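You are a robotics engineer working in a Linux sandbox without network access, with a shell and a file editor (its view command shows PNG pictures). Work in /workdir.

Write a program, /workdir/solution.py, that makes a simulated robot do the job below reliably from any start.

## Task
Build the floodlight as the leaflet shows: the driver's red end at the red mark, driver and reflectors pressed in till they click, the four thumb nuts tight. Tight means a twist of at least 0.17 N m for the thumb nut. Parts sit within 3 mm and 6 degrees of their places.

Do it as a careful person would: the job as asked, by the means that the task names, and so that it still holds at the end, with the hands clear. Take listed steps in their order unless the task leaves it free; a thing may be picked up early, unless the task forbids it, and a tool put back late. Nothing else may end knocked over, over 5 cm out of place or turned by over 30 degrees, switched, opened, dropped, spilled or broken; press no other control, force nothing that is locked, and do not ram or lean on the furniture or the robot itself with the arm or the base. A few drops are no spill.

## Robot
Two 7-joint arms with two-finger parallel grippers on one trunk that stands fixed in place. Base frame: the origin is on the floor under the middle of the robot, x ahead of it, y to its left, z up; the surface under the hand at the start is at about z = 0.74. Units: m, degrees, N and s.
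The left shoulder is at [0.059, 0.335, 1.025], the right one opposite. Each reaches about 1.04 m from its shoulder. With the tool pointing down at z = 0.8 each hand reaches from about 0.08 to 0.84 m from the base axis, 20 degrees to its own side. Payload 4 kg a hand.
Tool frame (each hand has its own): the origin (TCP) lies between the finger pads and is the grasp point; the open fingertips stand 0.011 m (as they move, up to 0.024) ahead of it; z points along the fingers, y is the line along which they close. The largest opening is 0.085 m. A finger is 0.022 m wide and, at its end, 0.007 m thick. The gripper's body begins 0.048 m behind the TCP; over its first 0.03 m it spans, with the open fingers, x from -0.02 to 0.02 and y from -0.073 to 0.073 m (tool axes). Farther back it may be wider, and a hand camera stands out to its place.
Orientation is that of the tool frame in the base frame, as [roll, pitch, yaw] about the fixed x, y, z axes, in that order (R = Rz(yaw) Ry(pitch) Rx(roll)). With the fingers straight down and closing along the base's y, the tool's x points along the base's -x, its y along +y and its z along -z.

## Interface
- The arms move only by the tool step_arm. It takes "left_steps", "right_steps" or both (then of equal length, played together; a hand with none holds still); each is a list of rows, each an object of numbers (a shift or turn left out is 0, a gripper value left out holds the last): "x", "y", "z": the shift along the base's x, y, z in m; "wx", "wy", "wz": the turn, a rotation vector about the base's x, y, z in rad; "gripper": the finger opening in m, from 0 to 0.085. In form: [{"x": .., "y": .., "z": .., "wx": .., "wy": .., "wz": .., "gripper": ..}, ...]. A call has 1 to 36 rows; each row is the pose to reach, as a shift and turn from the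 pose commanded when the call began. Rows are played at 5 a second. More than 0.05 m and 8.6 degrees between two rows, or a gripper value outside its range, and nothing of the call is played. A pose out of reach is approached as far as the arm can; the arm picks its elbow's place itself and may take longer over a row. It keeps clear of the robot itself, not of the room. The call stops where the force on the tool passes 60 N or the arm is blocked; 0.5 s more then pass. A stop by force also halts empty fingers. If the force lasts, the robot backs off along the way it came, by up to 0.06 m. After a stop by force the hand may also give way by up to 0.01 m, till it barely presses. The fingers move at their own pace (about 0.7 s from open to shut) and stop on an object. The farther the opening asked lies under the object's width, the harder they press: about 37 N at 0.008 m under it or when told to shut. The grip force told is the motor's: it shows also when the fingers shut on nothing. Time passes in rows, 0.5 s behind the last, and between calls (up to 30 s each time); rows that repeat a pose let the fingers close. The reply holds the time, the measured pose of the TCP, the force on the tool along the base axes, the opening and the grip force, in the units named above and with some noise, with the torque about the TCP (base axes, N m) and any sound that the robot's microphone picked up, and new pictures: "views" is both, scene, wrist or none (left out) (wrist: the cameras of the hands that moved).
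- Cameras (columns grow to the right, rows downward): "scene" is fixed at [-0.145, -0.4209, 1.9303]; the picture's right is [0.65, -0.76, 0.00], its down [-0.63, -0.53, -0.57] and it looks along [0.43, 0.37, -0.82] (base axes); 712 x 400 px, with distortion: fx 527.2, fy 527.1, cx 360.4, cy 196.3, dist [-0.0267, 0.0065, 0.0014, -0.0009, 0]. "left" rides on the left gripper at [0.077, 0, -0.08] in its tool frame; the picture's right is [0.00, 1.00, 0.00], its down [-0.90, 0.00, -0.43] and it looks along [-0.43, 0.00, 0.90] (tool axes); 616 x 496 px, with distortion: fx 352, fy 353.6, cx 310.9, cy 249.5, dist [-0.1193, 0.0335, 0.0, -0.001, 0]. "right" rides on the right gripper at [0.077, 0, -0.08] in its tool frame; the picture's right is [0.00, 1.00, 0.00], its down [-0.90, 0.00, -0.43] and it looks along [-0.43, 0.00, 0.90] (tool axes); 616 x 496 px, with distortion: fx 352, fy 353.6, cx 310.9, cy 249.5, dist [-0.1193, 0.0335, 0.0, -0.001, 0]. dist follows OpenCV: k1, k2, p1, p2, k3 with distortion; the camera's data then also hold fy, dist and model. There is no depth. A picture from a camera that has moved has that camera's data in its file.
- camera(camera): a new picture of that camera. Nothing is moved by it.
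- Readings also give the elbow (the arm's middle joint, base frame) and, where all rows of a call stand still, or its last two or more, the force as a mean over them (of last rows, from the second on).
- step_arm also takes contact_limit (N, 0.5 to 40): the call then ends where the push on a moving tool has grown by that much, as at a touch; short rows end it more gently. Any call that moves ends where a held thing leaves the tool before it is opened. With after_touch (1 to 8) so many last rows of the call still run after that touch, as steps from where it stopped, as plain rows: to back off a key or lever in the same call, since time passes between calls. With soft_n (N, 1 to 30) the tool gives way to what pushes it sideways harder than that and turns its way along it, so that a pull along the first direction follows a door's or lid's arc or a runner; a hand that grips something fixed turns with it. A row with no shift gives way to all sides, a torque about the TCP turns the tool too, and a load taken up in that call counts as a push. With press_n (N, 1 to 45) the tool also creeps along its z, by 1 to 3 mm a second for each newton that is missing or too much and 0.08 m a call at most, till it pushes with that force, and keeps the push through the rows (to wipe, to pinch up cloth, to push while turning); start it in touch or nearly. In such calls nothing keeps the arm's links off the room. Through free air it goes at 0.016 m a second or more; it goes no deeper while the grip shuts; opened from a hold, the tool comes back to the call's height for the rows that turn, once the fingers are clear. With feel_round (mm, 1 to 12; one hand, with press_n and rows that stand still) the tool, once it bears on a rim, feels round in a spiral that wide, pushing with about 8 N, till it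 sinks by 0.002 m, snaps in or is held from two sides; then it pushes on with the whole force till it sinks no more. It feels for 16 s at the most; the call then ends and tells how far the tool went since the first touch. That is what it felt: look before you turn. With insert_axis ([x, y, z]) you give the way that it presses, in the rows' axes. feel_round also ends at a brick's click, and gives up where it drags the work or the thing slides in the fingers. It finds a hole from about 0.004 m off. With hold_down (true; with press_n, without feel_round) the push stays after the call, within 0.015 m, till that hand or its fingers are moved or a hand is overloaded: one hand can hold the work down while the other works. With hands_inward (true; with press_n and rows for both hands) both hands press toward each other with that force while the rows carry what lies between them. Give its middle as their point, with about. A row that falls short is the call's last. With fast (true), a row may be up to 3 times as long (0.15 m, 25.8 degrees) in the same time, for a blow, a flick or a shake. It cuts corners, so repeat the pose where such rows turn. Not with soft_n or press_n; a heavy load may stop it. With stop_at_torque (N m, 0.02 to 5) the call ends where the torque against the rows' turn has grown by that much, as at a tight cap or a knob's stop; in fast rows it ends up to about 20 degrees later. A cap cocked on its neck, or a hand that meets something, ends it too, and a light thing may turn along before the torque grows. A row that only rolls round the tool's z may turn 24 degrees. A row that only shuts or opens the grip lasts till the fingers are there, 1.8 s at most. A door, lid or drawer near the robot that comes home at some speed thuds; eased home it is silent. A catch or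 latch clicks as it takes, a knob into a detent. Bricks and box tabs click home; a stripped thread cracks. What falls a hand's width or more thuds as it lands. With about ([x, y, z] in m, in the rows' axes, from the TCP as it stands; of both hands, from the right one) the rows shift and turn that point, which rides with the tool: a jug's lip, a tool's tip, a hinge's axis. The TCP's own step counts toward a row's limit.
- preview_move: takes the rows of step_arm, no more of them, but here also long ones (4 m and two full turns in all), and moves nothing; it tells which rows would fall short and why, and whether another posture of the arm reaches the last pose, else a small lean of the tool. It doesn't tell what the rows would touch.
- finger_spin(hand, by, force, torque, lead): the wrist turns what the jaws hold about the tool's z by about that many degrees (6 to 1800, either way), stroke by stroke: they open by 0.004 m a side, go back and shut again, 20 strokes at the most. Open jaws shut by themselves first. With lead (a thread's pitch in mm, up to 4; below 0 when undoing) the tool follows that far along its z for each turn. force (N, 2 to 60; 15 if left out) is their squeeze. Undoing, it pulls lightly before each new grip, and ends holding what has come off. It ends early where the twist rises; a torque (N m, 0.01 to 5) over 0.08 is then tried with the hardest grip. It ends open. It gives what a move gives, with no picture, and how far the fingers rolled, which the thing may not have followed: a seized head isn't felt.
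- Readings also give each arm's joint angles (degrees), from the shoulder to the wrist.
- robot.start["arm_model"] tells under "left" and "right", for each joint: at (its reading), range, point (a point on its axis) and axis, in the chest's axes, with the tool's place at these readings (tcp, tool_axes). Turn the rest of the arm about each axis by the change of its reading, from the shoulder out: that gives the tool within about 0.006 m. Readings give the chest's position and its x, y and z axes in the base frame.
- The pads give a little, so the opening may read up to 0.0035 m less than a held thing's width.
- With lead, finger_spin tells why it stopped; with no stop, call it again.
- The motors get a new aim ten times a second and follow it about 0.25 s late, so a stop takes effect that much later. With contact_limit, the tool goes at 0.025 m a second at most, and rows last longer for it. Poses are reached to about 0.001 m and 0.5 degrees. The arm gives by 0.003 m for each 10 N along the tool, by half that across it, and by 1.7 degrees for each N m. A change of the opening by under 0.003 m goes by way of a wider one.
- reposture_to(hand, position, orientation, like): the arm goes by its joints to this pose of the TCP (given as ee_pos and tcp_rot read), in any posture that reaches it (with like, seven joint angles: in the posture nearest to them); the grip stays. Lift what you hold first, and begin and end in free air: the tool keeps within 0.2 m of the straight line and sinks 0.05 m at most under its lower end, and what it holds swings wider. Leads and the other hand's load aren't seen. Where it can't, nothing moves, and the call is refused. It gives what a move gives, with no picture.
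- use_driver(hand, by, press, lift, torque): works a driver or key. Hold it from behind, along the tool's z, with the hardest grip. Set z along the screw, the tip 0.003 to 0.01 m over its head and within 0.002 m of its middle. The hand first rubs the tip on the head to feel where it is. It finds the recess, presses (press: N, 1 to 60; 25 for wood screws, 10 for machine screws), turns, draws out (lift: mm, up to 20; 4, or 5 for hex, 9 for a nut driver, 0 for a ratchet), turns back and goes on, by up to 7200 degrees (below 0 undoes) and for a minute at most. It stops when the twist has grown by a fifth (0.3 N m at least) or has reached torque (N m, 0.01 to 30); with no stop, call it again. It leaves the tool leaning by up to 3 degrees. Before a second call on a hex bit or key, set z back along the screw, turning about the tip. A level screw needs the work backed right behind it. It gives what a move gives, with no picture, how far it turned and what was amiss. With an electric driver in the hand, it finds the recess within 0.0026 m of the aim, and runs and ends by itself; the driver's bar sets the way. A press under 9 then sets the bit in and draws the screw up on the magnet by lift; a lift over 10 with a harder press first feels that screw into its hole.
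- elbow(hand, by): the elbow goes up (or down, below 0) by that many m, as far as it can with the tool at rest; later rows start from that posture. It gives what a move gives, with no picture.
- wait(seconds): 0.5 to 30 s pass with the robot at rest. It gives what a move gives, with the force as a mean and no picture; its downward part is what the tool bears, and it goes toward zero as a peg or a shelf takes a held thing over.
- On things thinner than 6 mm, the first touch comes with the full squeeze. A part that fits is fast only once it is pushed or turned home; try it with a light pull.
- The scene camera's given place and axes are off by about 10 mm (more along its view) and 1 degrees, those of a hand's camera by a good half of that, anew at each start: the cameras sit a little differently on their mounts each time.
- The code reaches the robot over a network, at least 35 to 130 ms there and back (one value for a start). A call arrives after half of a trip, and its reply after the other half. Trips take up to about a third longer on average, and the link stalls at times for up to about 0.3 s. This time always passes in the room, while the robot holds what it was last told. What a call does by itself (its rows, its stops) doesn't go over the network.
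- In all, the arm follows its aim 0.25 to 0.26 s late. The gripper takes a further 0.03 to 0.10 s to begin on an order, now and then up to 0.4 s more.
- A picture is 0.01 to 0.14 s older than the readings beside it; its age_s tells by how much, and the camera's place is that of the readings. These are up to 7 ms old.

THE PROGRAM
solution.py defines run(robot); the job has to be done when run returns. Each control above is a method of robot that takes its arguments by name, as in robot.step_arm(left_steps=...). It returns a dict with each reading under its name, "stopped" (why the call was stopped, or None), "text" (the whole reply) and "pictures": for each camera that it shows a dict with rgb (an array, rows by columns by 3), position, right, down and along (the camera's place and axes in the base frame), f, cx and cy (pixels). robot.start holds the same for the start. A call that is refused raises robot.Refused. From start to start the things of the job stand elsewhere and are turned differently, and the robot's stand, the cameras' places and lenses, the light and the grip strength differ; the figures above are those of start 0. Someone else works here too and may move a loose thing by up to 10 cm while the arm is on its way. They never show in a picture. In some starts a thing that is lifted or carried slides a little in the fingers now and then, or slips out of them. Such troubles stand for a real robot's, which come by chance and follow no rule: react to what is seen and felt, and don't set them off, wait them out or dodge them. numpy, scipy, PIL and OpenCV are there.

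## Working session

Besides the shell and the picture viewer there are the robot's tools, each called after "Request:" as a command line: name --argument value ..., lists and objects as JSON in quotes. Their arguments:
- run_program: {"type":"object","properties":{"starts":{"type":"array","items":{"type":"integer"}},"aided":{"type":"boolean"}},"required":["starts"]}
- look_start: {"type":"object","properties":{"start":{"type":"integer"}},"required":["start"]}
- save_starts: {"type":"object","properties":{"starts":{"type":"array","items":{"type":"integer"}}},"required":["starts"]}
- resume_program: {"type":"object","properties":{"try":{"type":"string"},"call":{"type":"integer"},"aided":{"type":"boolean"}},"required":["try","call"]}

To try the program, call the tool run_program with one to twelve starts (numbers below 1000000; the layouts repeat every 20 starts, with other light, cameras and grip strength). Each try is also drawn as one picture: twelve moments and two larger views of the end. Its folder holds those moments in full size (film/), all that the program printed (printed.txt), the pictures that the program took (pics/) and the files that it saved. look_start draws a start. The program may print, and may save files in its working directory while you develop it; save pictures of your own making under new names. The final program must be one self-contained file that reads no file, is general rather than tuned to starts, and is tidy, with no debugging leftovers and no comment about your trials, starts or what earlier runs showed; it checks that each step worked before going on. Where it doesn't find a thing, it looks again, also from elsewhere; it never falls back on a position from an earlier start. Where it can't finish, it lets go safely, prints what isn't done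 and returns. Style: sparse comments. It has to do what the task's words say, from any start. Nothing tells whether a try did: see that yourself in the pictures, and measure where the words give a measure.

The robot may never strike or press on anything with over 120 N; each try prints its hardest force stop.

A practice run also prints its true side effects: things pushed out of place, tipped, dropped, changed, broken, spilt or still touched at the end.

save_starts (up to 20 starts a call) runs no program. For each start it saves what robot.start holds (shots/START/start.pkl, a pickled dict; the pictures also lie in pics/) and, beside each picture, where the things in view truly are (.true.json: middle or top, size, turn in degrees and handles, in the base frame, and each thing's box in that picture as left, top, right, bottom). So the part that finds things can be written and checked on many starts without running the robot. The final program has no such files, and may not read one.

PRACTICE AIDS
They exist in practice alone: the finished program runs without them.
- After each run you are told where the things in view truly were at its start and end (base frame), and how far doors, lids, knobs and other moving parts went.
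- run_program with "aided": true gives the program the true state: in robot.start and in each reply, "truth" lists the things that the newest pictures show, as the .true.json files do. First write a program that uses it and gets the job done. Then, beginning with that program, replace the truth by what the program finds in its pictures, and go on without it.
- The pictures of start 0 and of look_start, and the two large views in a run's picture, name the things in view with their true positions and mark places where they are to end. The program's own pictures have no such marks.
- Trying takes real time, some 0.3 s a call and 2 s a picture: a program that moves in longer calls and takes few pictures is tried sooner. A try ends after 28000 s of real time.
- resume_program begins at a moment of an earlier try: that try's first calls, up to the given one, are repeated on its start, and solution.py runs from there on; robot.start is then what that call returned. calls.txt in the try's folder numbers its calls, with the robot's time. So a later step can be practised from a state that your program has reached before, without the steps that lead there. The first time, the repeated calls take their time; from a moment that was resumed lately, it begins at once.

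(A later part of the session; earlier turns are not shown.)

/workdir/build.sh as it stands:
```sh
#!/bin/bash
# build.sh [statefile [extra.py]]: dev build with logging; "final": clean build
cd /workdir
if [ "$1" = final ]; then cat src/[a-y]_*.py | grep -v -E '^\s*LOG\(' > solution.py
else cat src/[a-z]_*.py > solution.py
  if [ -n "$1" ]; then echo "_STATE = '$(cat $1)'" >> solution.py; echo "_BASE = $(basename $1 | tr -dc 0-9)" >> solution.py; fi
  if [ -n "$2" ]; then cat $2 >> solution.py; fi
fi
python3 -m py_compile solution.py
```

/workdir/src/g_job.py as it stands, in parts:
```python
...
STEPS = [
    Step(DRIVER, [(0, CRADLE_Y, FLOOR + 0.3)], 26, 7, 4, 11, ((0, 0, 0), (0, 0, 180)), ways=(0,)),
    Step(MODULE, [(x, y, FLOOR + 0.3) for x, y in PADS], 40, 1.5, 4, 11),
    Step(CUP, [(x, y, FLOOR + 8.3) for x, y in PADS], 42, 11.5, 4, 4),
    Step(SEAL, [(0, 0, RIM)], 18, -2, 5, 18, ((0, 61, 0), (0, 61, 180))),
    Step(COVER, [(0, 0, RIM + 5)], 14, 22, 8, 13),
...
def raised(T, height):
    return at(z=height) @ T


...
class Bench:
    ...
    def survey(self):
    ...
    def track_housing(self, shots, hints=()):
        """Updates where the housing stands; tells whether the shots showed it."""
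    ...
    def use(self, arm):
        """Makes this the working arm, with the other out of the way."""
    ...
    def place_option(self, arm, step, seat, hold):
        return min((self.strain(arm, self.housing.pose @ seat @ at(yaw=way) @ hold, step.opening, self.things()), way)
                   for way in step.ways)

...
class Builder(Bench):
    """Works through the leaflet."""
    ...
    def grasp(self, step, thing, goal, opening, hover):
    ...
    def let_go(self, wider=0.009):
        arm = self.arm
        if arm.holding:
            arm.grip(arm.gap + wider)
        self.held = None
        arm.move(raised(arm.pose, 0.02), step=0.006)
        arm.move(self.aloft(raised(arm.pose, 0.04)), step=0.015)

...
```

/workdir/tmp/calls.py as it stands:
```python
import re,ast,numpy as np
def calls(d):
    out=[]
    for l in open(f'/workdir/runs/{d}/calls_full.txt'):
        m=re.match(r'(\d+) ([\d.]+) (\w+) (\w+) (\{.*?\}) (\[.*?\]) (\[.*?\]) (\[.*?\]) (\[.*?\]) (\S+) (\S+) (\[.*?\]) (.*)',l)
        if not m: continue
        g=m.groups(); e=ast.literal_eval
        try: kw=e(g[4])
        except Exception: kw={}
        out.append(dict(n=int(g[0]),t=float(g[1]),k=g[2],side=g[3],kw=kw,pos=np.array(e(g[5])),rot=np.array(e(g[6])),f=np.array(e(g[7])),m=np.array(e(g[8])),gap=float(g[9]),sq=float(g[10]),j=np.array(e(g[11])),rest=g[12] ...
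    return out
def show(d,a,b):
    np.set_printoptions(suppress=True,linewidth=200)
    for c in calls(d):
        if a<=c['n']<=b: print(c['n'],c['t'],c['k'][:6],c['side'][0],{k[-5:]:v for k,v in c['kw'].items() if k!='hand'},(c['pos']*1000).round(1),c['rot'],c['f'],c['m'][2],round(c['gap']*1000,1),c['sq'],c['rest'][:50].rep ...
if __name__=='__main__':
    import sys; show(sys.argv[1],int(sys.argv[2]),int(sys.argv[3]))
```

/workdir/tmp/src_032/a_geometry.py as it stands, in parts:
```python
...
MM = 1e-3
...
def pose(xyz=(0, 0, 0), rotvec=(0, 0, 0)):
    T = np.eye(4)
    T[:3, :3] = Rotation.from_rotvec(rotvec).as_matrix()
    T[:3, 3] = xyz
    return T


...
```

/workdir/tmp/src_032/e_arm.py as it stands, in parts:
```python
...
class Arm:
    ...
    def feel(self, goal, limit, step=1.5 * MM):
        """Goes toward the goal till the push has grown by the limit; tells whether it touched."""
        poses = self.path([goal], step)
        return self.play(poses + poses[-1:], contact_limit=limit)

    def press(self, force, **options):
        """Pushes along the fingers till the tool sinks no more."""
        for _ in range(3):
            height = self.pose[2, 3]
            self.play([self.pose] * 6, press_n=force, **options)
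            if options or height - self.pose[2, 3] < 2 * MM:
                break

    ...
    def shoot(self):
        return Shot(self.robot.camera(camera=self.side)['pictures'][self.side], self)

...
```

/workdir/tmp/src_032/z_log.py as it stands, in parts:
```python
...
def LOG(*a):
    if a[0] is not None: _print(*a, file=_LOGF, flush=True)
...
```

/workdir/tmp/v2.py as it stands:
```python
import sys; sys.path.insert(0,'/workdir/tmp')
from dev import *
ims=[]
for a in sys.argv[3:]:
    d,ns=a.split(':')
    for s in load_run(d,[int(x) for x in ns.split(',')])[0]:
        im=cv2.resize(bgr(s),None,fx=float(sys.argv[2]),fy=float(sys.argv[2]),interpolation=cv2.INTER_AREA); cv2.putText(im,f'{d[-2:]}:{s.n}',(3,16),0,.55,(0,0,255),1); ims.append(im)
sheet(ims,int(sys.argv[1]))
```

View /workdir/runs/032_start87/film.png

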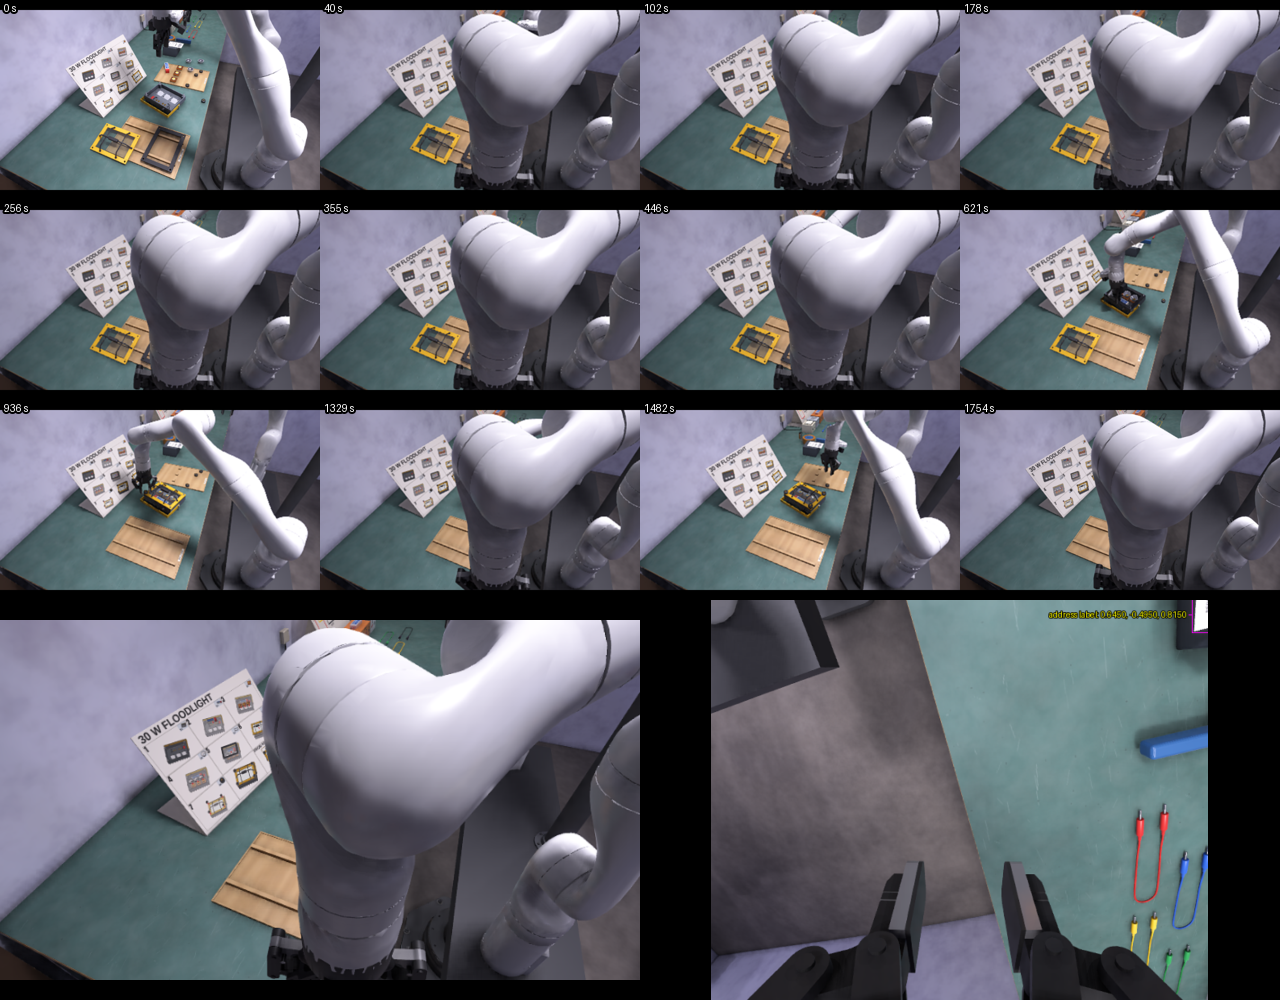

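```bash
cd /workdir; grep -n -A22 "^driver" runs/032_start84/log.txt | cut -c1-150; python3 tmp/calls.py 032_start84 76 92 | cut -c1-220; grep -l "heard: pop" runs/*/log.txt; grep -h -o "heard: [a-z, ]*" runs/0[23]*/log.txt | sort | uniq -c
```

```text
79:driver right 0.39 call 53
80-  grasp cost 0.39 wind 115 room 0.019
81-   cand driver 1.26 24 [599.6 -81.6 745.4] 0.9 154 1.0 True
82-  seen 0.87 300 [599.4 -81.6 745.7] -90.0 tilt 0.6 
83-  grasp cost 0.39 wind 115 room 0.019
84-  before 0.85 [  0.3  -0.2  -0.3 -14.3  -0.4  -1.2]
85-  gap 0.026 32.7 [-0.1  0.4 -0.2]
86-     stage 0.35 [ 0.   0.6 -0.2 -1.1  0.4  2.2]
87-     stage 0.61 [  7.8  -0.1  -7.4   0.7 -50.4   3.8]
88-     stage 0.8 [-0.8 -0.1 -9.3  1.1 20.8  1.1]
89-  held 26 0.8 [-0.8 -0.1 -9.3  1.1 20.8  1.1] 
90-     stage 0.79 [-0.2  0.  -0.2 -0.4  6.7 -0. ]
91-     stage 0.78 [-0.2 -0.  -0.1 -1.1  8.9 -0. ]
92-     stage 0.84 [  0.9  -0.    0.4  -0.5 -23.9  -0.4]
93-  held 27 0.79 [-0.2  0.  -0.2 -0.4  6.7 -0. ] 
94-  housing 0.9 364 [ 0.8 -0.6  0.  -0.1 -0.3 -0.9]
95-     stage 0.76 [-0.1  0.   0.1 -0.4  2.1  0.5]
96-     stage 0.76 [-0.2  0.   0.2 -0.9  3.7  0.6]
97-     stage 0.86 [  0.9  -0.1   1.   -2.  -31.1  -0.8]
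98-  held 28 0.86 [  0.9  -0.1   1.   -2.  -31.1  -0.8] 
99-  housing 0.89 326 [-0.2  0.4  0.1 -0.1 -0.3  0.9]
100-     stage 0.87 [ 0.  -0.  -0.1 -0.2  1.2  0.2]
101-  held 29 0.87 [ 0.  -0.  -0.1 -0.2  1.2  0.2] 
76 209.1 step_a r {'steps': 3} [444.3 213.5 810.2] [-179.5   -0.3   11.2] [ 0.1  0.1 -0.8] 0.01 26.0 32.9 
78 210.4 step_a r {'steps': 3} [444.9 213.7 810.7] [179.9   0.   10.7] [-0.3 -0.1 -0.2] 0.0 26.0 32.9 
79 214.9 step_a r {'steps': 20, 'limit': 4} [444.9 213.8 797.6] [180.    0.   10.7] [ 0.8  0.5 -2.6] 0.02 26.0 33.1 stopped in row 19 (right hand): the force on the t
80 216.7 step_a r {'steps': 6, 'ess_n': 13} [444.9 213.8 797.6] [180.    0.1  10.7] [-4.  -4.8 11.8] 0.01 26.0 33.2 
82 218.6 step_a r {'steps': 6, 'ess_n': 1} [444.9 213.8 797.6] [180.    0.   10.7] [-0.9 -0.3  0.9] -0.02 26.0 33.3 
83 220.0 step_a r {'steps': 3} [444.8 214.4 797.4] [-179.8    0.    11. ] [0.3 1.6 0.5] -0.04 34.6 0.0 None ['heard: pop']
84 222.2 step_a r {'steps': 8} [444.8 213.4 817.7] [-179.9    0.    11. ] [-0.5 -0.9  0.7] -0.01 35.0 0.0 
85 224.2 step_a r {'steps': 7} [444.8 214.3 856.5] [-179.9    0.    11. ] [ 0.9  0.5 -0.1] -0.02 35.0 0.0 
87 232.4 step_a r {'steps': 36} [ 319.5 -594.9 1061.9] [-180.    -0.1   74.8] [-0.2 -0.7 -0.3] 0.03 35.0 0.0 
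88 236.2 repost r {} [ 318.  -594.7 1060.7] [-179.8   -0.1   74.9] [ 0.2 -0.7  0.3] 0.01 35.0 0.1 
89 243.4 step_a l {'steps': 31} [529.3 -11.8 848.5] [-179.9    0.1  -89.8] [-0.1 -0.2  0.4] -0.03 52.5 0.1 
91 245.9 step_a l {'steps': 9} [527.4  48.3 869.3] [-179.8    0.1  -89.8] [0.1 0.6 0.6] 0.0 52.5 0.0 
runs/015_start4/log.txt
runs/023_start44/log.txt
runs/032_start84/log.txt
      2 heard: pop
    273 heard: snap
```

```bash
cd /workdir; for r in 87 90; do grep -E "^thumb|twists|spun|twist at" runs/032_start$r/log.txt | cut -c1-150; done; grep -A4 -E "^thumb nut left (2.68|3.52|3.26)" runs/032_start88/log.txt | cut -c1-150; grep -n -A4 "def overturned" src/c_vision.py
```

```text
thumb nut left 0.02 call 349
  spun False 0.88 [ 0.1  0.   3.4 -0.1  1.7  0. ] [ 0.2  0.5 -3.9  6.1  4.2  0. ] 
  spun False 0.87 [-0.   0.   1.2  0.4 -0.3 -0. ] [ -0.2   0.1   0.9  -4.4 -13.4   0. ] 
  !! 387 the twist at the wrist rose to the torque asked for ['fingers rolled: 373.0', 'strokes: 5', 'stopped: the twist at the wrist rose to the torq
  spun True 0.79 [-0.1 -0.2  0.5 -0.1 -2.4  0. ] [-0.3 -0.  -0.2  0.2 -7.3  0. ] 
  twists [0.26, 0.27, 0.31, 0.31, 0.38] 28.0
thumb nut right 0.01 call 399
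  spun False 0.91 [ 0.2 -0.3  2.8  2.8  5.9  0. ] [ 0.5  0.5 -4.8 -3.6 -6.2  0. ] 
  spun False 0.89 [ 0.  -0.2  0.5  2.1  6.9  0. ] [ -0.4   0.    0.8 -10.6   0.8   0. ] 
  !! 438 the twist at the wrist rose to the torque asked for ['fingers rolled: 244.0', 'strokes: 4', 'stopped: the twist at the wrist rose to the torq
  spun True 0.79 [-0.2  0.2  0.6 -3.4 -6.3  0. ] [-0.2  0.6 -1.9  1.8 -1.   0. ] 
  twists [0.19, 0.23, 0.35, 0.37] 27.5
thumb nut right 0.08 call 453
  spun False 0.89 [0.  0.1 3.2 5.7 6.6 0. ] [  0.5   0.1  -2.6 -13.2   4.4  -0. ] 
  spun False 0.82 [0.1 0.  0.5 2.3 7.7 0. ] [-0.2  0.3  2.5 -2.8  9.8 -0. ] 
  !! 492 the twist at the wrist rose to the torque asked for ['fingers rolled: 296.0', 'strokes: 4', 'stopped: the twist at the wrist rose to the torq
  spun True 0.83 [-0.1  0.3  0.3  2.1 -3.7 -0. ] [ 0.5  0.6 -1.   4.8 -2.9 -0. ] 
  twists [0.26, 0.2, 0.19, 0.3, 0.26, 0.25, 0.23, 0.11, 0.18, 0.2] 27.9
thumb nut left 1.09 call 509
  spun False 0.88 [ 0.2  0.2  2.8  0.7  7.3 -0. ] [ -1.   -0.1  -3.8 -14.6   6.7  -0.1] 
  spun False 0.92 [ 0.1  0.1  0.3  0.4  5.1 -0. ] [-0.1  0.5  1.9  6.4 13.5  0.1] 
  !! 553 the twist at the wrist rose to the torque asked for ['fingers rolled: 244.0', 'strokes: 4', 'stopped: the twist at the wrist rose to the torq
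  spun True 0.83 [-0.1  0.1  0.3  1.4 -2.  -0. ] [-0.3  0.4 -0.8  7.8 -6.8 -0. ] 
  twists [0.21, 0.31, 0.24, 0.27, 0.39, 0.23, 0.19, 0.16, 0.19, 0.16] 28.1
thumb nut left 0.01 call 373
  spun False 0.86 [-0.1  0.   4.   1.6 -0.2 -0. ] [-0.6 -0.4 -4.1 -8.5 -9.1  0. ] 
  spun False 0.86 [-0.1 -0.1  1.4 -1.   1.6 -0. ] [-0.7 -0.2  0.6 -6.9 -7.3  0. ] 
  !! 411 the twist at the wrist rose to the torque asked for ['fingers rolled: 373.0', 'strokes: 5', 'stopped: the twist at the wrist rose to the torq
  spun True 0.83 [-0.1  0.3 -0.1 -0.  -1.  -0. ] [-0.1  0.2 -1.2  3.  -7.7 -0. ] 
  twists [0.19, 0.21, 0.26, 0.23, 0.31, 0.29, 0.17, 0.25, 0.19, 0.18] 25.7
thumb nut left 0.03 call 429
  spun False 0.86 [-0.1  0.3  3.2 -0.5 -9.3 -0. ] [ 0.4  0.4 -3.4 -0.6  8.8 -0. ] 
  spun False 0.87 [-0.   0.   0.8 -1.8 -4.2  0. ] [-0.9 -0.3  0.5 -4.3 -6.7  0. ] 
  !! 476 the twist at the wrist rose to the torque asked for ['fingers rolled: 321.0', 'strokes: 4', 'stopped: the twist at the wrist rose to the torq
  spun True 0.83 [-0.1 -0.  -0.  -1.5  0.5  0. ] [-1.3 -0.2  0.  -3.6  5.4 -0. ] 
  twists [0.24, 0.28, 0.23, 0.28, 0.1, 0.06, 0.12, 0.03, 0.11, 0.04] 25.7
thumb nut left 0.03 call 497
  spun False 0.88 [ 0.  -0.   3.7 -2.6 -2.   0. ] [-0.8  0.2 -3.7  6.1 -4.5 -0. ] 
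  spun False 0.87 [ 0.1 -0.1  0.9  1.   5.6 -0. ] [-0.7 -0.1  0.4 -4.4 -0.9 -0. ] 
  !! 533 the twist at the wrist rose to the torque asked for ['fingers rolled: 322.0', 'strokes: 4', 'stopped: the twist at the wrist rose to the torq
  spun True 0.8 [ 0.2 -0.2 -0.5  0.4 16.6  0. ] [-0.5 -0.7 -0.2  1.2 -8.7 -0. ] 
  twists [0.27, 0.12, 0.18, 0.13, 0.18, 0.14, 0.03, 0.14, 0.29, 0.19] 25.6
thumb nut left 1.08 call 551
  spun False 0.79 [-0.  -0.3  3.6 -1.3 -2.2  0. ] [ 0.5  0.3 -4.6 13.9  0.7  0. ] 
  spun False 0.8 [-0.  -0.3  0.9  1.1 -1.6 -0. ] [-0.4 -0.3  2.5  6.9  9.4  0. ] 
  !! 596 the twist at the wrist rose to the torque asked for ['fingers rolled: 322.0', 'strokes: 4', 'stopped: the twist at the wrist rose to the torq
  spun True 0.8 [-0.1 -0.   0.  -1.  -0.1  0. ] [-0.1 -0.  -0.2 -4.4  1.2 -0. ] 
  twists [0.17, 0.2, 0.33, 0.29, 0.32] 26.1
thumb nut left 2.68 call 535
  grasp cost 2.68 wind 72 room 0.001
   cand thumb nut 1.14 138 [ 227.8 -151.6  732.3] 0.8 61 0.92 True
  seen 0.81 123 [ 231.2 -151.2  742.4] 0.3 tilt 14.3 
Looking again: the left hand does not reach the thumb nut.
--
thumb nut left 3.52 call 569
  grasp cost 3.52 wind 72 room 0.001
   cand thumb nut 1.13 152 [ 227.8 -151.7  733.4] 0.8 61 0.96 True
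  seen 0.8 122 [ 231.4 -150.8  742.5] 0.4 tilt 14.9 
Looking again: the left hand does not reach the thumb nut.
--
thumb nut left 3.26 call 604
  grasp cost 3.26 wind 72 room 0.001
   cand thumb nut 1.15 166 [ 227.9 -151.9  730.1] 0.8 61 0.92 True
  seen 0.77 117 [ 231.5 -151.   742.8] 0.4 tilt 14.7 
Looking again: the left hand does not reach the thumb nut.
111:    def overturned(self):
112-        return tilt_of(self.pose) > 40
113-
114-    @property
115-    def looks(self):
```

```bash
cd /workdir; for r in 015_start4 023_start44 032_start84; do echo == $r; grep -v -E "cand|stage" runs/$r/log.txt | grep -B7 -A4 "heard: pop" | cut -c1-150; done; grep -l -i "pop" runs/*/calls_full.txt runs/*/calls.txt 2>/dev/null; grep -E "^(79|80|82|83|84) " runs/032_start84/calls_full.txt | cut -c1-420
```

```text
== 015_start4
[('floodlight housing', [0.74, 0.803], 0), ('led driver', [0.758, 0.782], 0)]
2.5 HELD 0.0 [ 0.  -0.4 -0.2] [('floodlight housing', [0.74, 0.803], 0), ('led driver', [0.758, 0.782], 0)]
2.5 HELD 0.0 [ 2.4  0.8 -0.2] [('floodlight housing', [0.74, 0.803], 0), ('led driver', [0.758, 0.782], 0)]
4 HELD 0.1 [-0.8 -0.9 -0.7] [('floodlight housing', [0.74, 0.803], 0), ('led driver', [0.758, 0.782], 0)]
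  !! 10 stopped in row 12 (right hand): the force on the tool changed by as much as was asked; the commanded pose now lies on the row's line, as far a
6 HELD 5.3 [-0.9 -2.9  4.8] [('floodlight housing', [0.74, 0.803], 0), ('led driver', [0.763, 0.788], 1)]
9 came 0.1 [-0.7 -0.1  0.5] [('floodlight housing', [0.74, 0.803], 0), ('led driver', [0.763, 0.787], 0)]
== 023_start44
  held 101 0.79 [ -0.9   0.1   1.3  -3.6 -11.8   0. ] 
  held 102 0.79 [-0.1  0.  -0.  -0.7  0.6  0. ] 
  housing 0.77 476 [-0.3  0.6  0.2 -0.2 -0.  -0.1]
  held 103 0.81 [ 0.1 -0.1 -0.   0.5  0.5 -0. ] 
  housing 0.74 385 [ 0.4 -0.   0.1 -0.1  0.1 -1.3]
  held 104 0.8 [-0.1  0.2  6.7  8.6 13.2  0. ] 
  housing 0.74 361 [-0.1  0.   0.1 -0.1  0.3 -0.4]
  !! 391 stopped in row 3 (left hand): the force on the tool changed by as much as was asked; the commanded pose now lies on the row's line, as far al
  held 105 0.86 [  0.6  -0.1   4.7  -0.3 -14.9   0. ] 
  housing 0.71 337 [ 0.  -0.1  0.1 -0.   0.2  0.1]
  pressed 0 [ -1.1   0.2  13.8   0.  -12.9  -1.9] [-2.6 -0.2 10.9] 0
  !! 394 stopped in row 6 (left hand): it sank and bears again, or is held from two sides; the commanded pose is now the measured one ['the left tool 
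== 032_start84
  held 28 0.86 [  0.9  -0.1   1.   -2.  -31.1  -0.8] 
  housing 0.89 326 [-0.2  0.4  0.1 -0.1 -0.3  0.9]
  held 29 0.87 [ 0.  -0.  -0.1 -0.2  1.2  0.2] 
  housing 0.88 298 [ 0.  -0.1  0.   0.1 -0.4  1.2]
  !! 79 stopped in row 19 (right hand): the force on the tool changed by as much as was asked; the commanded pose now lies on the row's line, as far a
  housing 0.86 248 [ 0.   0.2  0.2  0.1 -0.2  1.2]
  pressed 0 [-0.1 -0.1  0.9  1.9 -1.2 -4.6] [-4.  -4.8 11.8] True
  !! 83 None ['heard: pop']
  housing 0.91 400 [ 0.3  0.1 -0.3  0.  -0.1 -2.4]
  seated 0.82 141 [-0.4 -0.2  0.  -6.7 13.5  1.7] 
LED module left 0.21 call 86
  grasp cost 0.21 wind 127 room 0.023
runs/015_start4/calls_full.txt
runs/023_start44/calls_full.txt
runs/032_start84/calls_full.txt
79 214.9 step_arm right {'right_steps': 20, 'contact_limit': 4} [0.4449, 0.2138, 0.7976] [180.0, 0.0, 10.7] [0.8, 0.5, -2.6] [0.1, -0.01, 0.02] 0.026 33.1 [66.0, 64.4, 32.8, 49.5, -30.8, 72.8, -29.6] stopped in row 19 (right hand): the force on the tool changed by as much as was asked; the commanded pose now lies on the row's line, as far along as the tool got ['heard: snap', "stopped in row 19 (right hand): the forc
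80 216.7 step_arm right {'right_steps': 6, 'press_n': 13} [0.4449, 0.2138, 0.7976] [180.0, 0.1, 10.7] [-4.0, -4.8, 11.8] [-0.07, 0.11, 0.01] 0.026 33.2 [65.9, 64.5, 32.7, 49.4, -30.7, 72.8, -29.7] None []
82 218.6 step_arm right {'right_steps': 6, 'press_n': 1} [0.4449, 0.2138, 0.7976] [180.0, 0.0, 10.7] [-0.9, -0.3, 0.9] [0.05, 0.03, -0.02] 0.026 33.3 [65.9, 64.4, 32.6, 49.5, -30.6, 72.7, -29.7] None []
83 220.0 step_arm right {'right_steps': 3} [0.4448, 0.2144, 0.7974] [-179.8, 0.0, 11.0] [0.3, 1.6, 0.5] [0.03, 0.03, -0.04] 0.0346 0.0 [65.9, 64.4, 32.5, 49.6, -30.6, 72.6, -29.5] None ['heard: pop']
84 222.2 step_arm right {'right_steps': 8} [0.4448, 0.2134, 0.8177] [-179.9, 0.0, 11.0] [-0.5, -0.9, 0.7] [0.02, 0.04, -0.01] 0.035 0.0 [65.7, 62.9, 32.6, 48.7, -29.9, 74.7, -29.9] None []
```

```bash
cd /workdir/tmp; python3 v2.py 3 0.8 032_start84:26,29,30,31 032_start81:30,31
```

```text
(no output)
```

View /workdir/tmp/a.png

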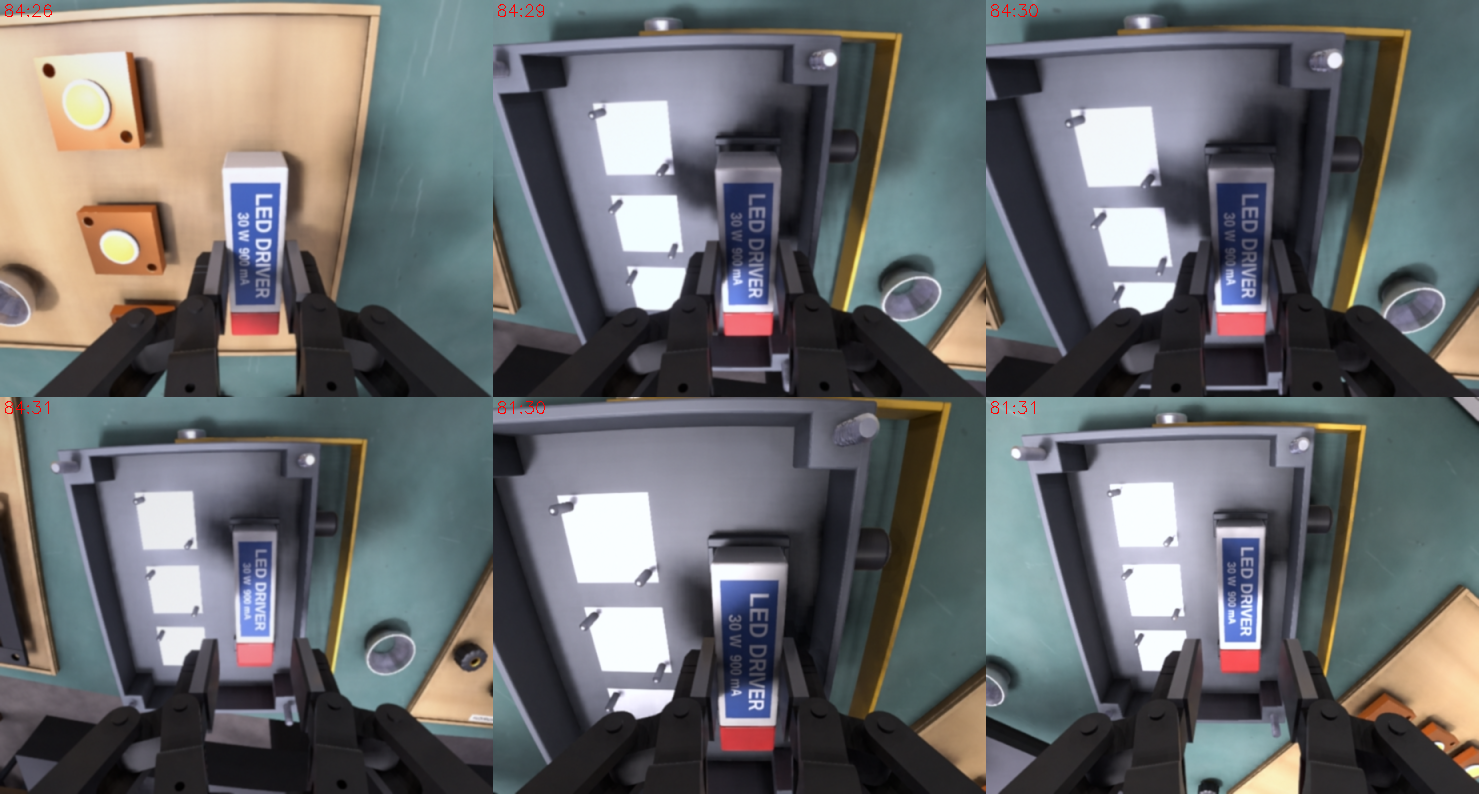

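```bash
cd /workdir; for r in 015_start4 023_start44 032_start84; do echo == $r; grep -E "heard" runs/$r/calls_full.txt | sed -E 's/\[[-0-9., ]{30,}\]//' | sed -E "s/stopped in row.*\['heard/['heard/" | cut -c1-250; done; grep -v -E "cand|stage" runs/023_start44/log.txt | grep -E "^(seal|cover|Look|Stop|Not|The)" | cut -c1-120; python3 tmp/calls.py 023_start44 390 402 | cut -c1-170;  python3 tmp/calls.py 032_start81 76 84 | cut -c1-170
```

```text
== 015_start4
10 162.0 step_arm right {'right_steps': 23, 'contact_limit': 6} [0.4438, 0.2138, 0.795] [179.9, -0.5, 10.8] [-0.9, -2.9, 4.8] [-0.06, -0.18, -0.08] 0.026 36.5  ['heard: pop', "stopped in row 12 (right hand): the force on the tool changed by as much a
== 023_start44
87 218.0 step_arm right {'right_steps': 6, 'press_n': 18, 'feel_round': 3} [0.4392, 0.212, 0.7882] [179.9, -1.9, 10.3] [0.5, -0.4, -0.7] [-0.03, -0.1, -0.01] 0.026 21.6  stopped in row 6 (right hand): it sank and bears again, or is held from two side
251 489.1 step_arm left {'left_steps': 12, 'contact_limit': 4} [0.4797, 0.2769, 0.7991] [179.7, 0.0, 10.4] [0.9, 0.3, 0.1] [0.05, 0.02, 0.0] 0.0421 21.6  ['heard: snap', "stopped in row 11 (left hand): the force on the tool changed by as much as was 
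285 541.3 step_arm left {'left_steps': 11, 'contact_limit': 4} [0.4293, 0.2673, 0.7983] [-180.0, -0.1, 10.5] [0.0, 0.1, 0.3] [-0.03, 0.0, 0.02] 0.0416 21.9  ['heard: snap', "stopped in row 11 (left hand): the force on the tool changed by as much as w
321 598.1 step_arm left {'left_steps': 12, 'contact_limit': 4} [0.3796, 0.2597, 0.7992] [179.8, -4.2, 10.2] [-0.3, -1.1, -0.5] [0.0, 0.08, 0.01] 0.0414 21.9  ['heard: snap', "stopped in row 12 (left hand): the force on the tool changed by as much as 
391 738.5 step_arm left {'left_steps': 14, 'contact_limit': 4} [0.3798, 0.2587, 0.8004] [-179.6, 0.2, 10.2] [-0.5, 0.1, 2.0] [0.02, -0.01, -0.02] 0.0416 22.3  ['heard: pop', "stopped in row 3 (left hand): the force on the tool changed by as much as w
== 032_start84
79 214.9 step_arm right {'right_steps': 20, 'contact_limit': 4} [0.4449, 0.2138, 0.7976] [180.0, 0.0, 10.7] [0.8, 0.5, -2.6] [0.1, -0.01, 0.02] 0.026 33.1  ['heard: snap', "stopped in row 19 (right hand): the force on the tool changed by as much as w
83 220.0 step_arm right {'right_steps': 3} [0.4448, 0.2144, 0.7974] [-179.8, 0.0, 11.0] [0.3, 1.6, 0.5] [0.03, 0.03, -0.04] 0.0346 0.0  None ['heard: pop']
223 481.2 step_arm left {'left_steps': 11, 'contact_limit': 4} [0.4827, 0.28, 0.8005] [-179.9, -0.3, 10.8] [-0.1, 1.1, 0.1] [-0.01, 0.0, 0.01] 0.042 32.5  ['heard: snap', "stopped in row 11 (left hand): the force on the tool changed by as much as was
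260 541.5 step_arm left {'left_steps': 11, 'contact_limit': 4} [0.4329, 0.2703, 0.8005] [-179.5, -0.2, 10.6] [-0.4, 0.6, 2.6] [0.07, 0.04, 0.0] 0.0405 32.4  ['heard: snap', "stopped in row 10 (left hand): the force on the tool changed by as much as w
297 603.8 step_arm left {'left_steps': 12, 'contact_limit': 4} [0.383, 0.2611, 0.8] [-179.4, -0.6, 10.9] [-0.1, 0.1, 0.4] [0.04, 0.02, 0.01] 0.0412 32.6  ['heard: snap', "stopped in row 11 (left hand): the force on the tool changed by as much as was 
Looking again: the reflector has turned in the fingers.
Looking again: the reflector has turned in the fingers.
Looking again: the reflector has turned in the fingers.
Looking again: the reflector has turned in the fingers.
Looking again: the reflector has turned in the fingers.
Looking again: the reflector has turned in the fingers.
Looking again: the reflector has turned in the fingers.
Looking again: the reflector has turned in the fingers.
Stopped: the reflector could not be fitted.
Not done: reflector, seal frame, cover, thumb nut, thumb nut, thumb nut, thumb nut.
390 737.2 step_a l {'steps': 3} [380.1 258.9 800.2] [-179.6    0.2   10.2] [-0.9  0.3 36.7] -0.01 41.6 21.9 
391 738.5 step_a l {'steps': 14, 'limit': 4} [379.8 258.7 800.4] [-179.6    0.2   10.2] [-0.5  0.1  2. ] -0.02 41.6 22.3 stopped in row 3 (left hand): the force on the to
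392 740.2 step_a l {'steps': 6, 'ess_n': 13} [380.1 258.7 800.3] [-179.8    0.2   10.2] [-2.6 -0.2 10.9] 0.01 41.6 21.9 
394 745.3 step_a l {'steps': 6, 'ess_n': 18, 'round': 3} [378.3 263.4 798.6] [178.8   0.8  10.4] [0.6 0.8 0.7] -0.02 41.6 21.5 stopped in row 6 (left hand): it sank and b
396 747.2 step_a l {'steps': 6, 'ess_n': 1} [378.5 263.5 799.5] [178.8   0.8  10.4] [ 0.   1.3 -0.1] -0.02 41.6 21.6 
397 752.6 step_a l {'steps': 24, 'limit': 7} [378.  264.2 819.1] [178.8   0.8  10.4] [ 0.   0.6 -0.6] 0.01 41.6 21.8 
399 754.4 step_a l {'steps': 6} [380.7 258.  841.4] [-179.8   -0.9   10.5] [0.  1.  0.2] 0.0 41.6 21.7 
401 756.5 step_a l {'steps': 7} [377.8 259.  802.1] [-179.8   -0.9   10.5] [-0.4  0.  -0.8] -0.03 41.6 21.9 
402 757.7 step_a l {'steps': 3} [380.1 258.7 803.3] [-179.8   -0.9   10.4] [-0.1  0.  -0.3] -0.01 41.6 22.2 
76 206.5 step_a l {'steps': 3} [475.2 138.  801.2] [-179.7   -0.1   34.3] [ 0.5 -0.6 -0.7] 0.02 25.9 42.5 
77 207.7 step_a l {'steps': 3} [474.2 137.4 800.9] [-179.7   -0.1   34.3] [ 0.1 -0.7 -0.5] -0.02 25.9 42.1 
79 209.2 step_a l {'steps': 3} [474.5 136.6 801.7] [-179.7   -0.1   34.3] [-0.2  0.5 -1. ] 0.01 25.9 42.6 
80 210.4 step_a l {'steps': 3} [474.3 137.3 801.5] [179.9   0.5  34.3] [ 0.2 -1.  -0.5] 0.01 25.9 42.9 
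81 211.6 step_a l {'steps': 3} [474.2 137.2 801.2] [-179.7   -0.1   34.3] [-0.3  0.5 -1. ] -0.04 25.9 42.8 
82 215.1 step_a l {'steps': 19, 'limit': 4} [474.3 137.3 790.9] [-179.9   -0.2   34.3] [-0.9  0.6 -2.5] -0.05 25.9 43.2 stopped in row 14 (left hand): the force on the to
83 216.9 step_a l {'steps': 6, 'ess_n': 13} [474.4 137.3 790.9] [-179.9   -0.2   34.3] [-3.2  1.5 12.4] -0.05 25.9 43.1 
```

```bash
cd /workdir; cat tmp/x_mod.py; cat > tmp/x_pop.py <<'E'
def _b(self):
    self.survey()
    step, thing, arm = STEPS[0], self.built[0], self.right
    self.use(arm)
    hold = min(step.holds, key=lambda h: self.place_option(arm, step, thing.seat, h)[0])
    self.track_housing([arm.shoot()])
    self.grasp(step, thing, thing.pose @ hold, step.opening, step.hover)
    LOG('gripped', arm.clicked)
    arm.press(13); LOG('pressed', arm.clicked, arm.force); arm.press(1)
    for lim in (2.5, 4, 6, 9, 12):
        arm.clicked = False
        here = arm.pose
        fast = arm.feel(raised(here, 0.005), lim, 0.5 * MM)
        LOG('pull', lim, fast, (arm.pose[2, 3] - here[2, 3]) * 1000, arm.force)
        arm.feel(raised(here, -0.002), 4); LOG('down', arm.clicked, arm.force)
        arm.press(13); LOG('pressed', arm.clicked, arm.force); arm.press(1)
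    self.let_go()
Builder.build = _b
E
./build.sh runs/032_start84/state86.txt tmp/x_pop.py
```

```text
_seats = Builder.open_seats
Builder.open_seats = lambda self: [s for s in _seats(self) if s[0].shape is MODULE][:1]
```

Request:
resume_program --try "032_start84" --call 86

```text
start 84: the program ran to its end; ended at 311 s after 40 calls; force stops 0; side effects: none; picture: runs/033_start84/film.png
truly, at the start (base frame, m): floodlight housing middle [0.441, 0.235, 0.772], turned -169.0 degrees; led module middle [0.528, -0.01, 0.759], turned -90.0 degrees; led module middle [0.528, -0.082, 0.759], turned -90.0 degrees; led module middle [0.528, -0.154, 0.759], turned -90.0 degrees; seal frame middle [0.406, 0.494, 0.76], turned -89.0 degrees; glazed cover middle [0.591, 0.525, 0.778], turned 90.0 degrees; led driver middle [0.6, -0.082, 0.758], turned -90.0 degrees; reflector cup middle [0.407, 0.089, 0.749], turned -127.0 degrees; reflector cup middle [0.636, 0.234, 0.749], turned 147.0 degrees; reflector cup middle [0.437, -0.125, 0.755], turned 165.0 degrees; thumb nut middle [0.414, 0.009, 0.754], turned 44.0 degrees; thumb nut middle [0.38, -0.055, 0.754], turned 90.0 degrees; thumb nut middle [0.38, -0.109, 0.754], turned 90.0 degrees; thumb nut middle [0.56, -0.263, 0.748], turned 121.0 degrees; address label middle [0.645, -0.345, 0.815], turned -90.0 degrees; floodlight parts board middle [0.488, -0.082, 0.747], turned -90.0 degrees
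truly, at the end (base frame, m): floodlight housing middle [0.44, 0.235, 0.772], turned -169.0 degrees; led module middle [0.528, -0.01, 0.759], turned -90.0 degrees; led module middle [0.528, -0.082, 0.759], turned -90.0 degrees; led module middle [0.528, -0.154, 0.759], turned -90.0 degrees; seal frame middle [0.406, 0.494, 0.76], turned -89.0 degrees; glazed cover middle [0.591, 0.525, 0.778], turned 90.0 degrees; led driver middle [0.444, 0.213, 0.77], turned -169.0 degrees; reflector cup middle [0.407, 0.089, 0.749], turned -127.0 degrees; reflector cup middle [0.437, -0.125, 0.755], turned 165.0 degrees; thumb nut middle [0.414, 0.009, 0.754], turned 44.0 degrees; thumb nut middle [0.38, -0.055, 0.754], turned 90.0 degrees; thumb nut middle [0.38, -0.109, 0.754], turned 90.0 degrees; thumb nut middle [0.56, -0.263, 0.748], turned 121.0 degrees; floodlight cover board middle [0.482, 0.495, 0.749], turned -89.0 degrees; red banana plug middle [0.569, -0.66, 0.746], turned 0.0 degrees; red banana plug middle [0.611, -0.66, 0.746], turned 0.0 degrees
Not done: LED module, LED module, LED module, reflector, reflector, reflector, seal frame, cover, thumb nut, thumb nut, thumb nut, thumb nut.
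```

```bash
cd /workdir; sed -E "s/stopped in row.*\['heard/['heard/" runs/033_start84/log.txt | cut -c1-100
```

```text
  housing 0.89 557 [-0.2  0.2  0.  -0.1 -0.1 -0.8]
  before 0.9 [ -0.2  -0.1   0.    1.5 -16.3  -1.3]
  gap 0.0262 32.8 [ 0.1  0.  -0.5]
gripped False
  !! 99 None ['heard: snap']
pressed True [-3.4 -5.3 12.3]
pull 2.5 True 0.0 [-1.1 -0.8  0. ]
down False [-2.2 -3.   1.4]
pressed False [-5.6 -6.7 12.8]
pull 4 True 0.0 [-0.1 -0.9  0.7]
down False [-0.6 -0.3 -0.6]
pressed False [-3.  -6.9 14.4]
pull 6 True 0.200000000000089 [-0.3  0.5  0.2]
down False [ 0.9 -1.6  2.9]
pressed False [-1.4 -5.5 13.7]
  !! 113 None ['heard: pop']
pull 9 False 3.3999999999999586 [-0.3  0.2  0. ]
down False [0.8 2.7 2.6]
  !! 115 None ['heard: snap']
pressed True [-1.8 -1.8 14.5]
  !! 117 None ['heard: pop']
pull 12 False 4.100000000000104 [-0.3 -0.8 -1.3]
down False [-0.7  0.3 -0.1]
  !! 119 None ['heard: snap']
pressed True [-5.2 -6.7 14.2]
Not done: LED module, LED module, LED module, reflector, reflector, reflector, seal frame, cover, th
```

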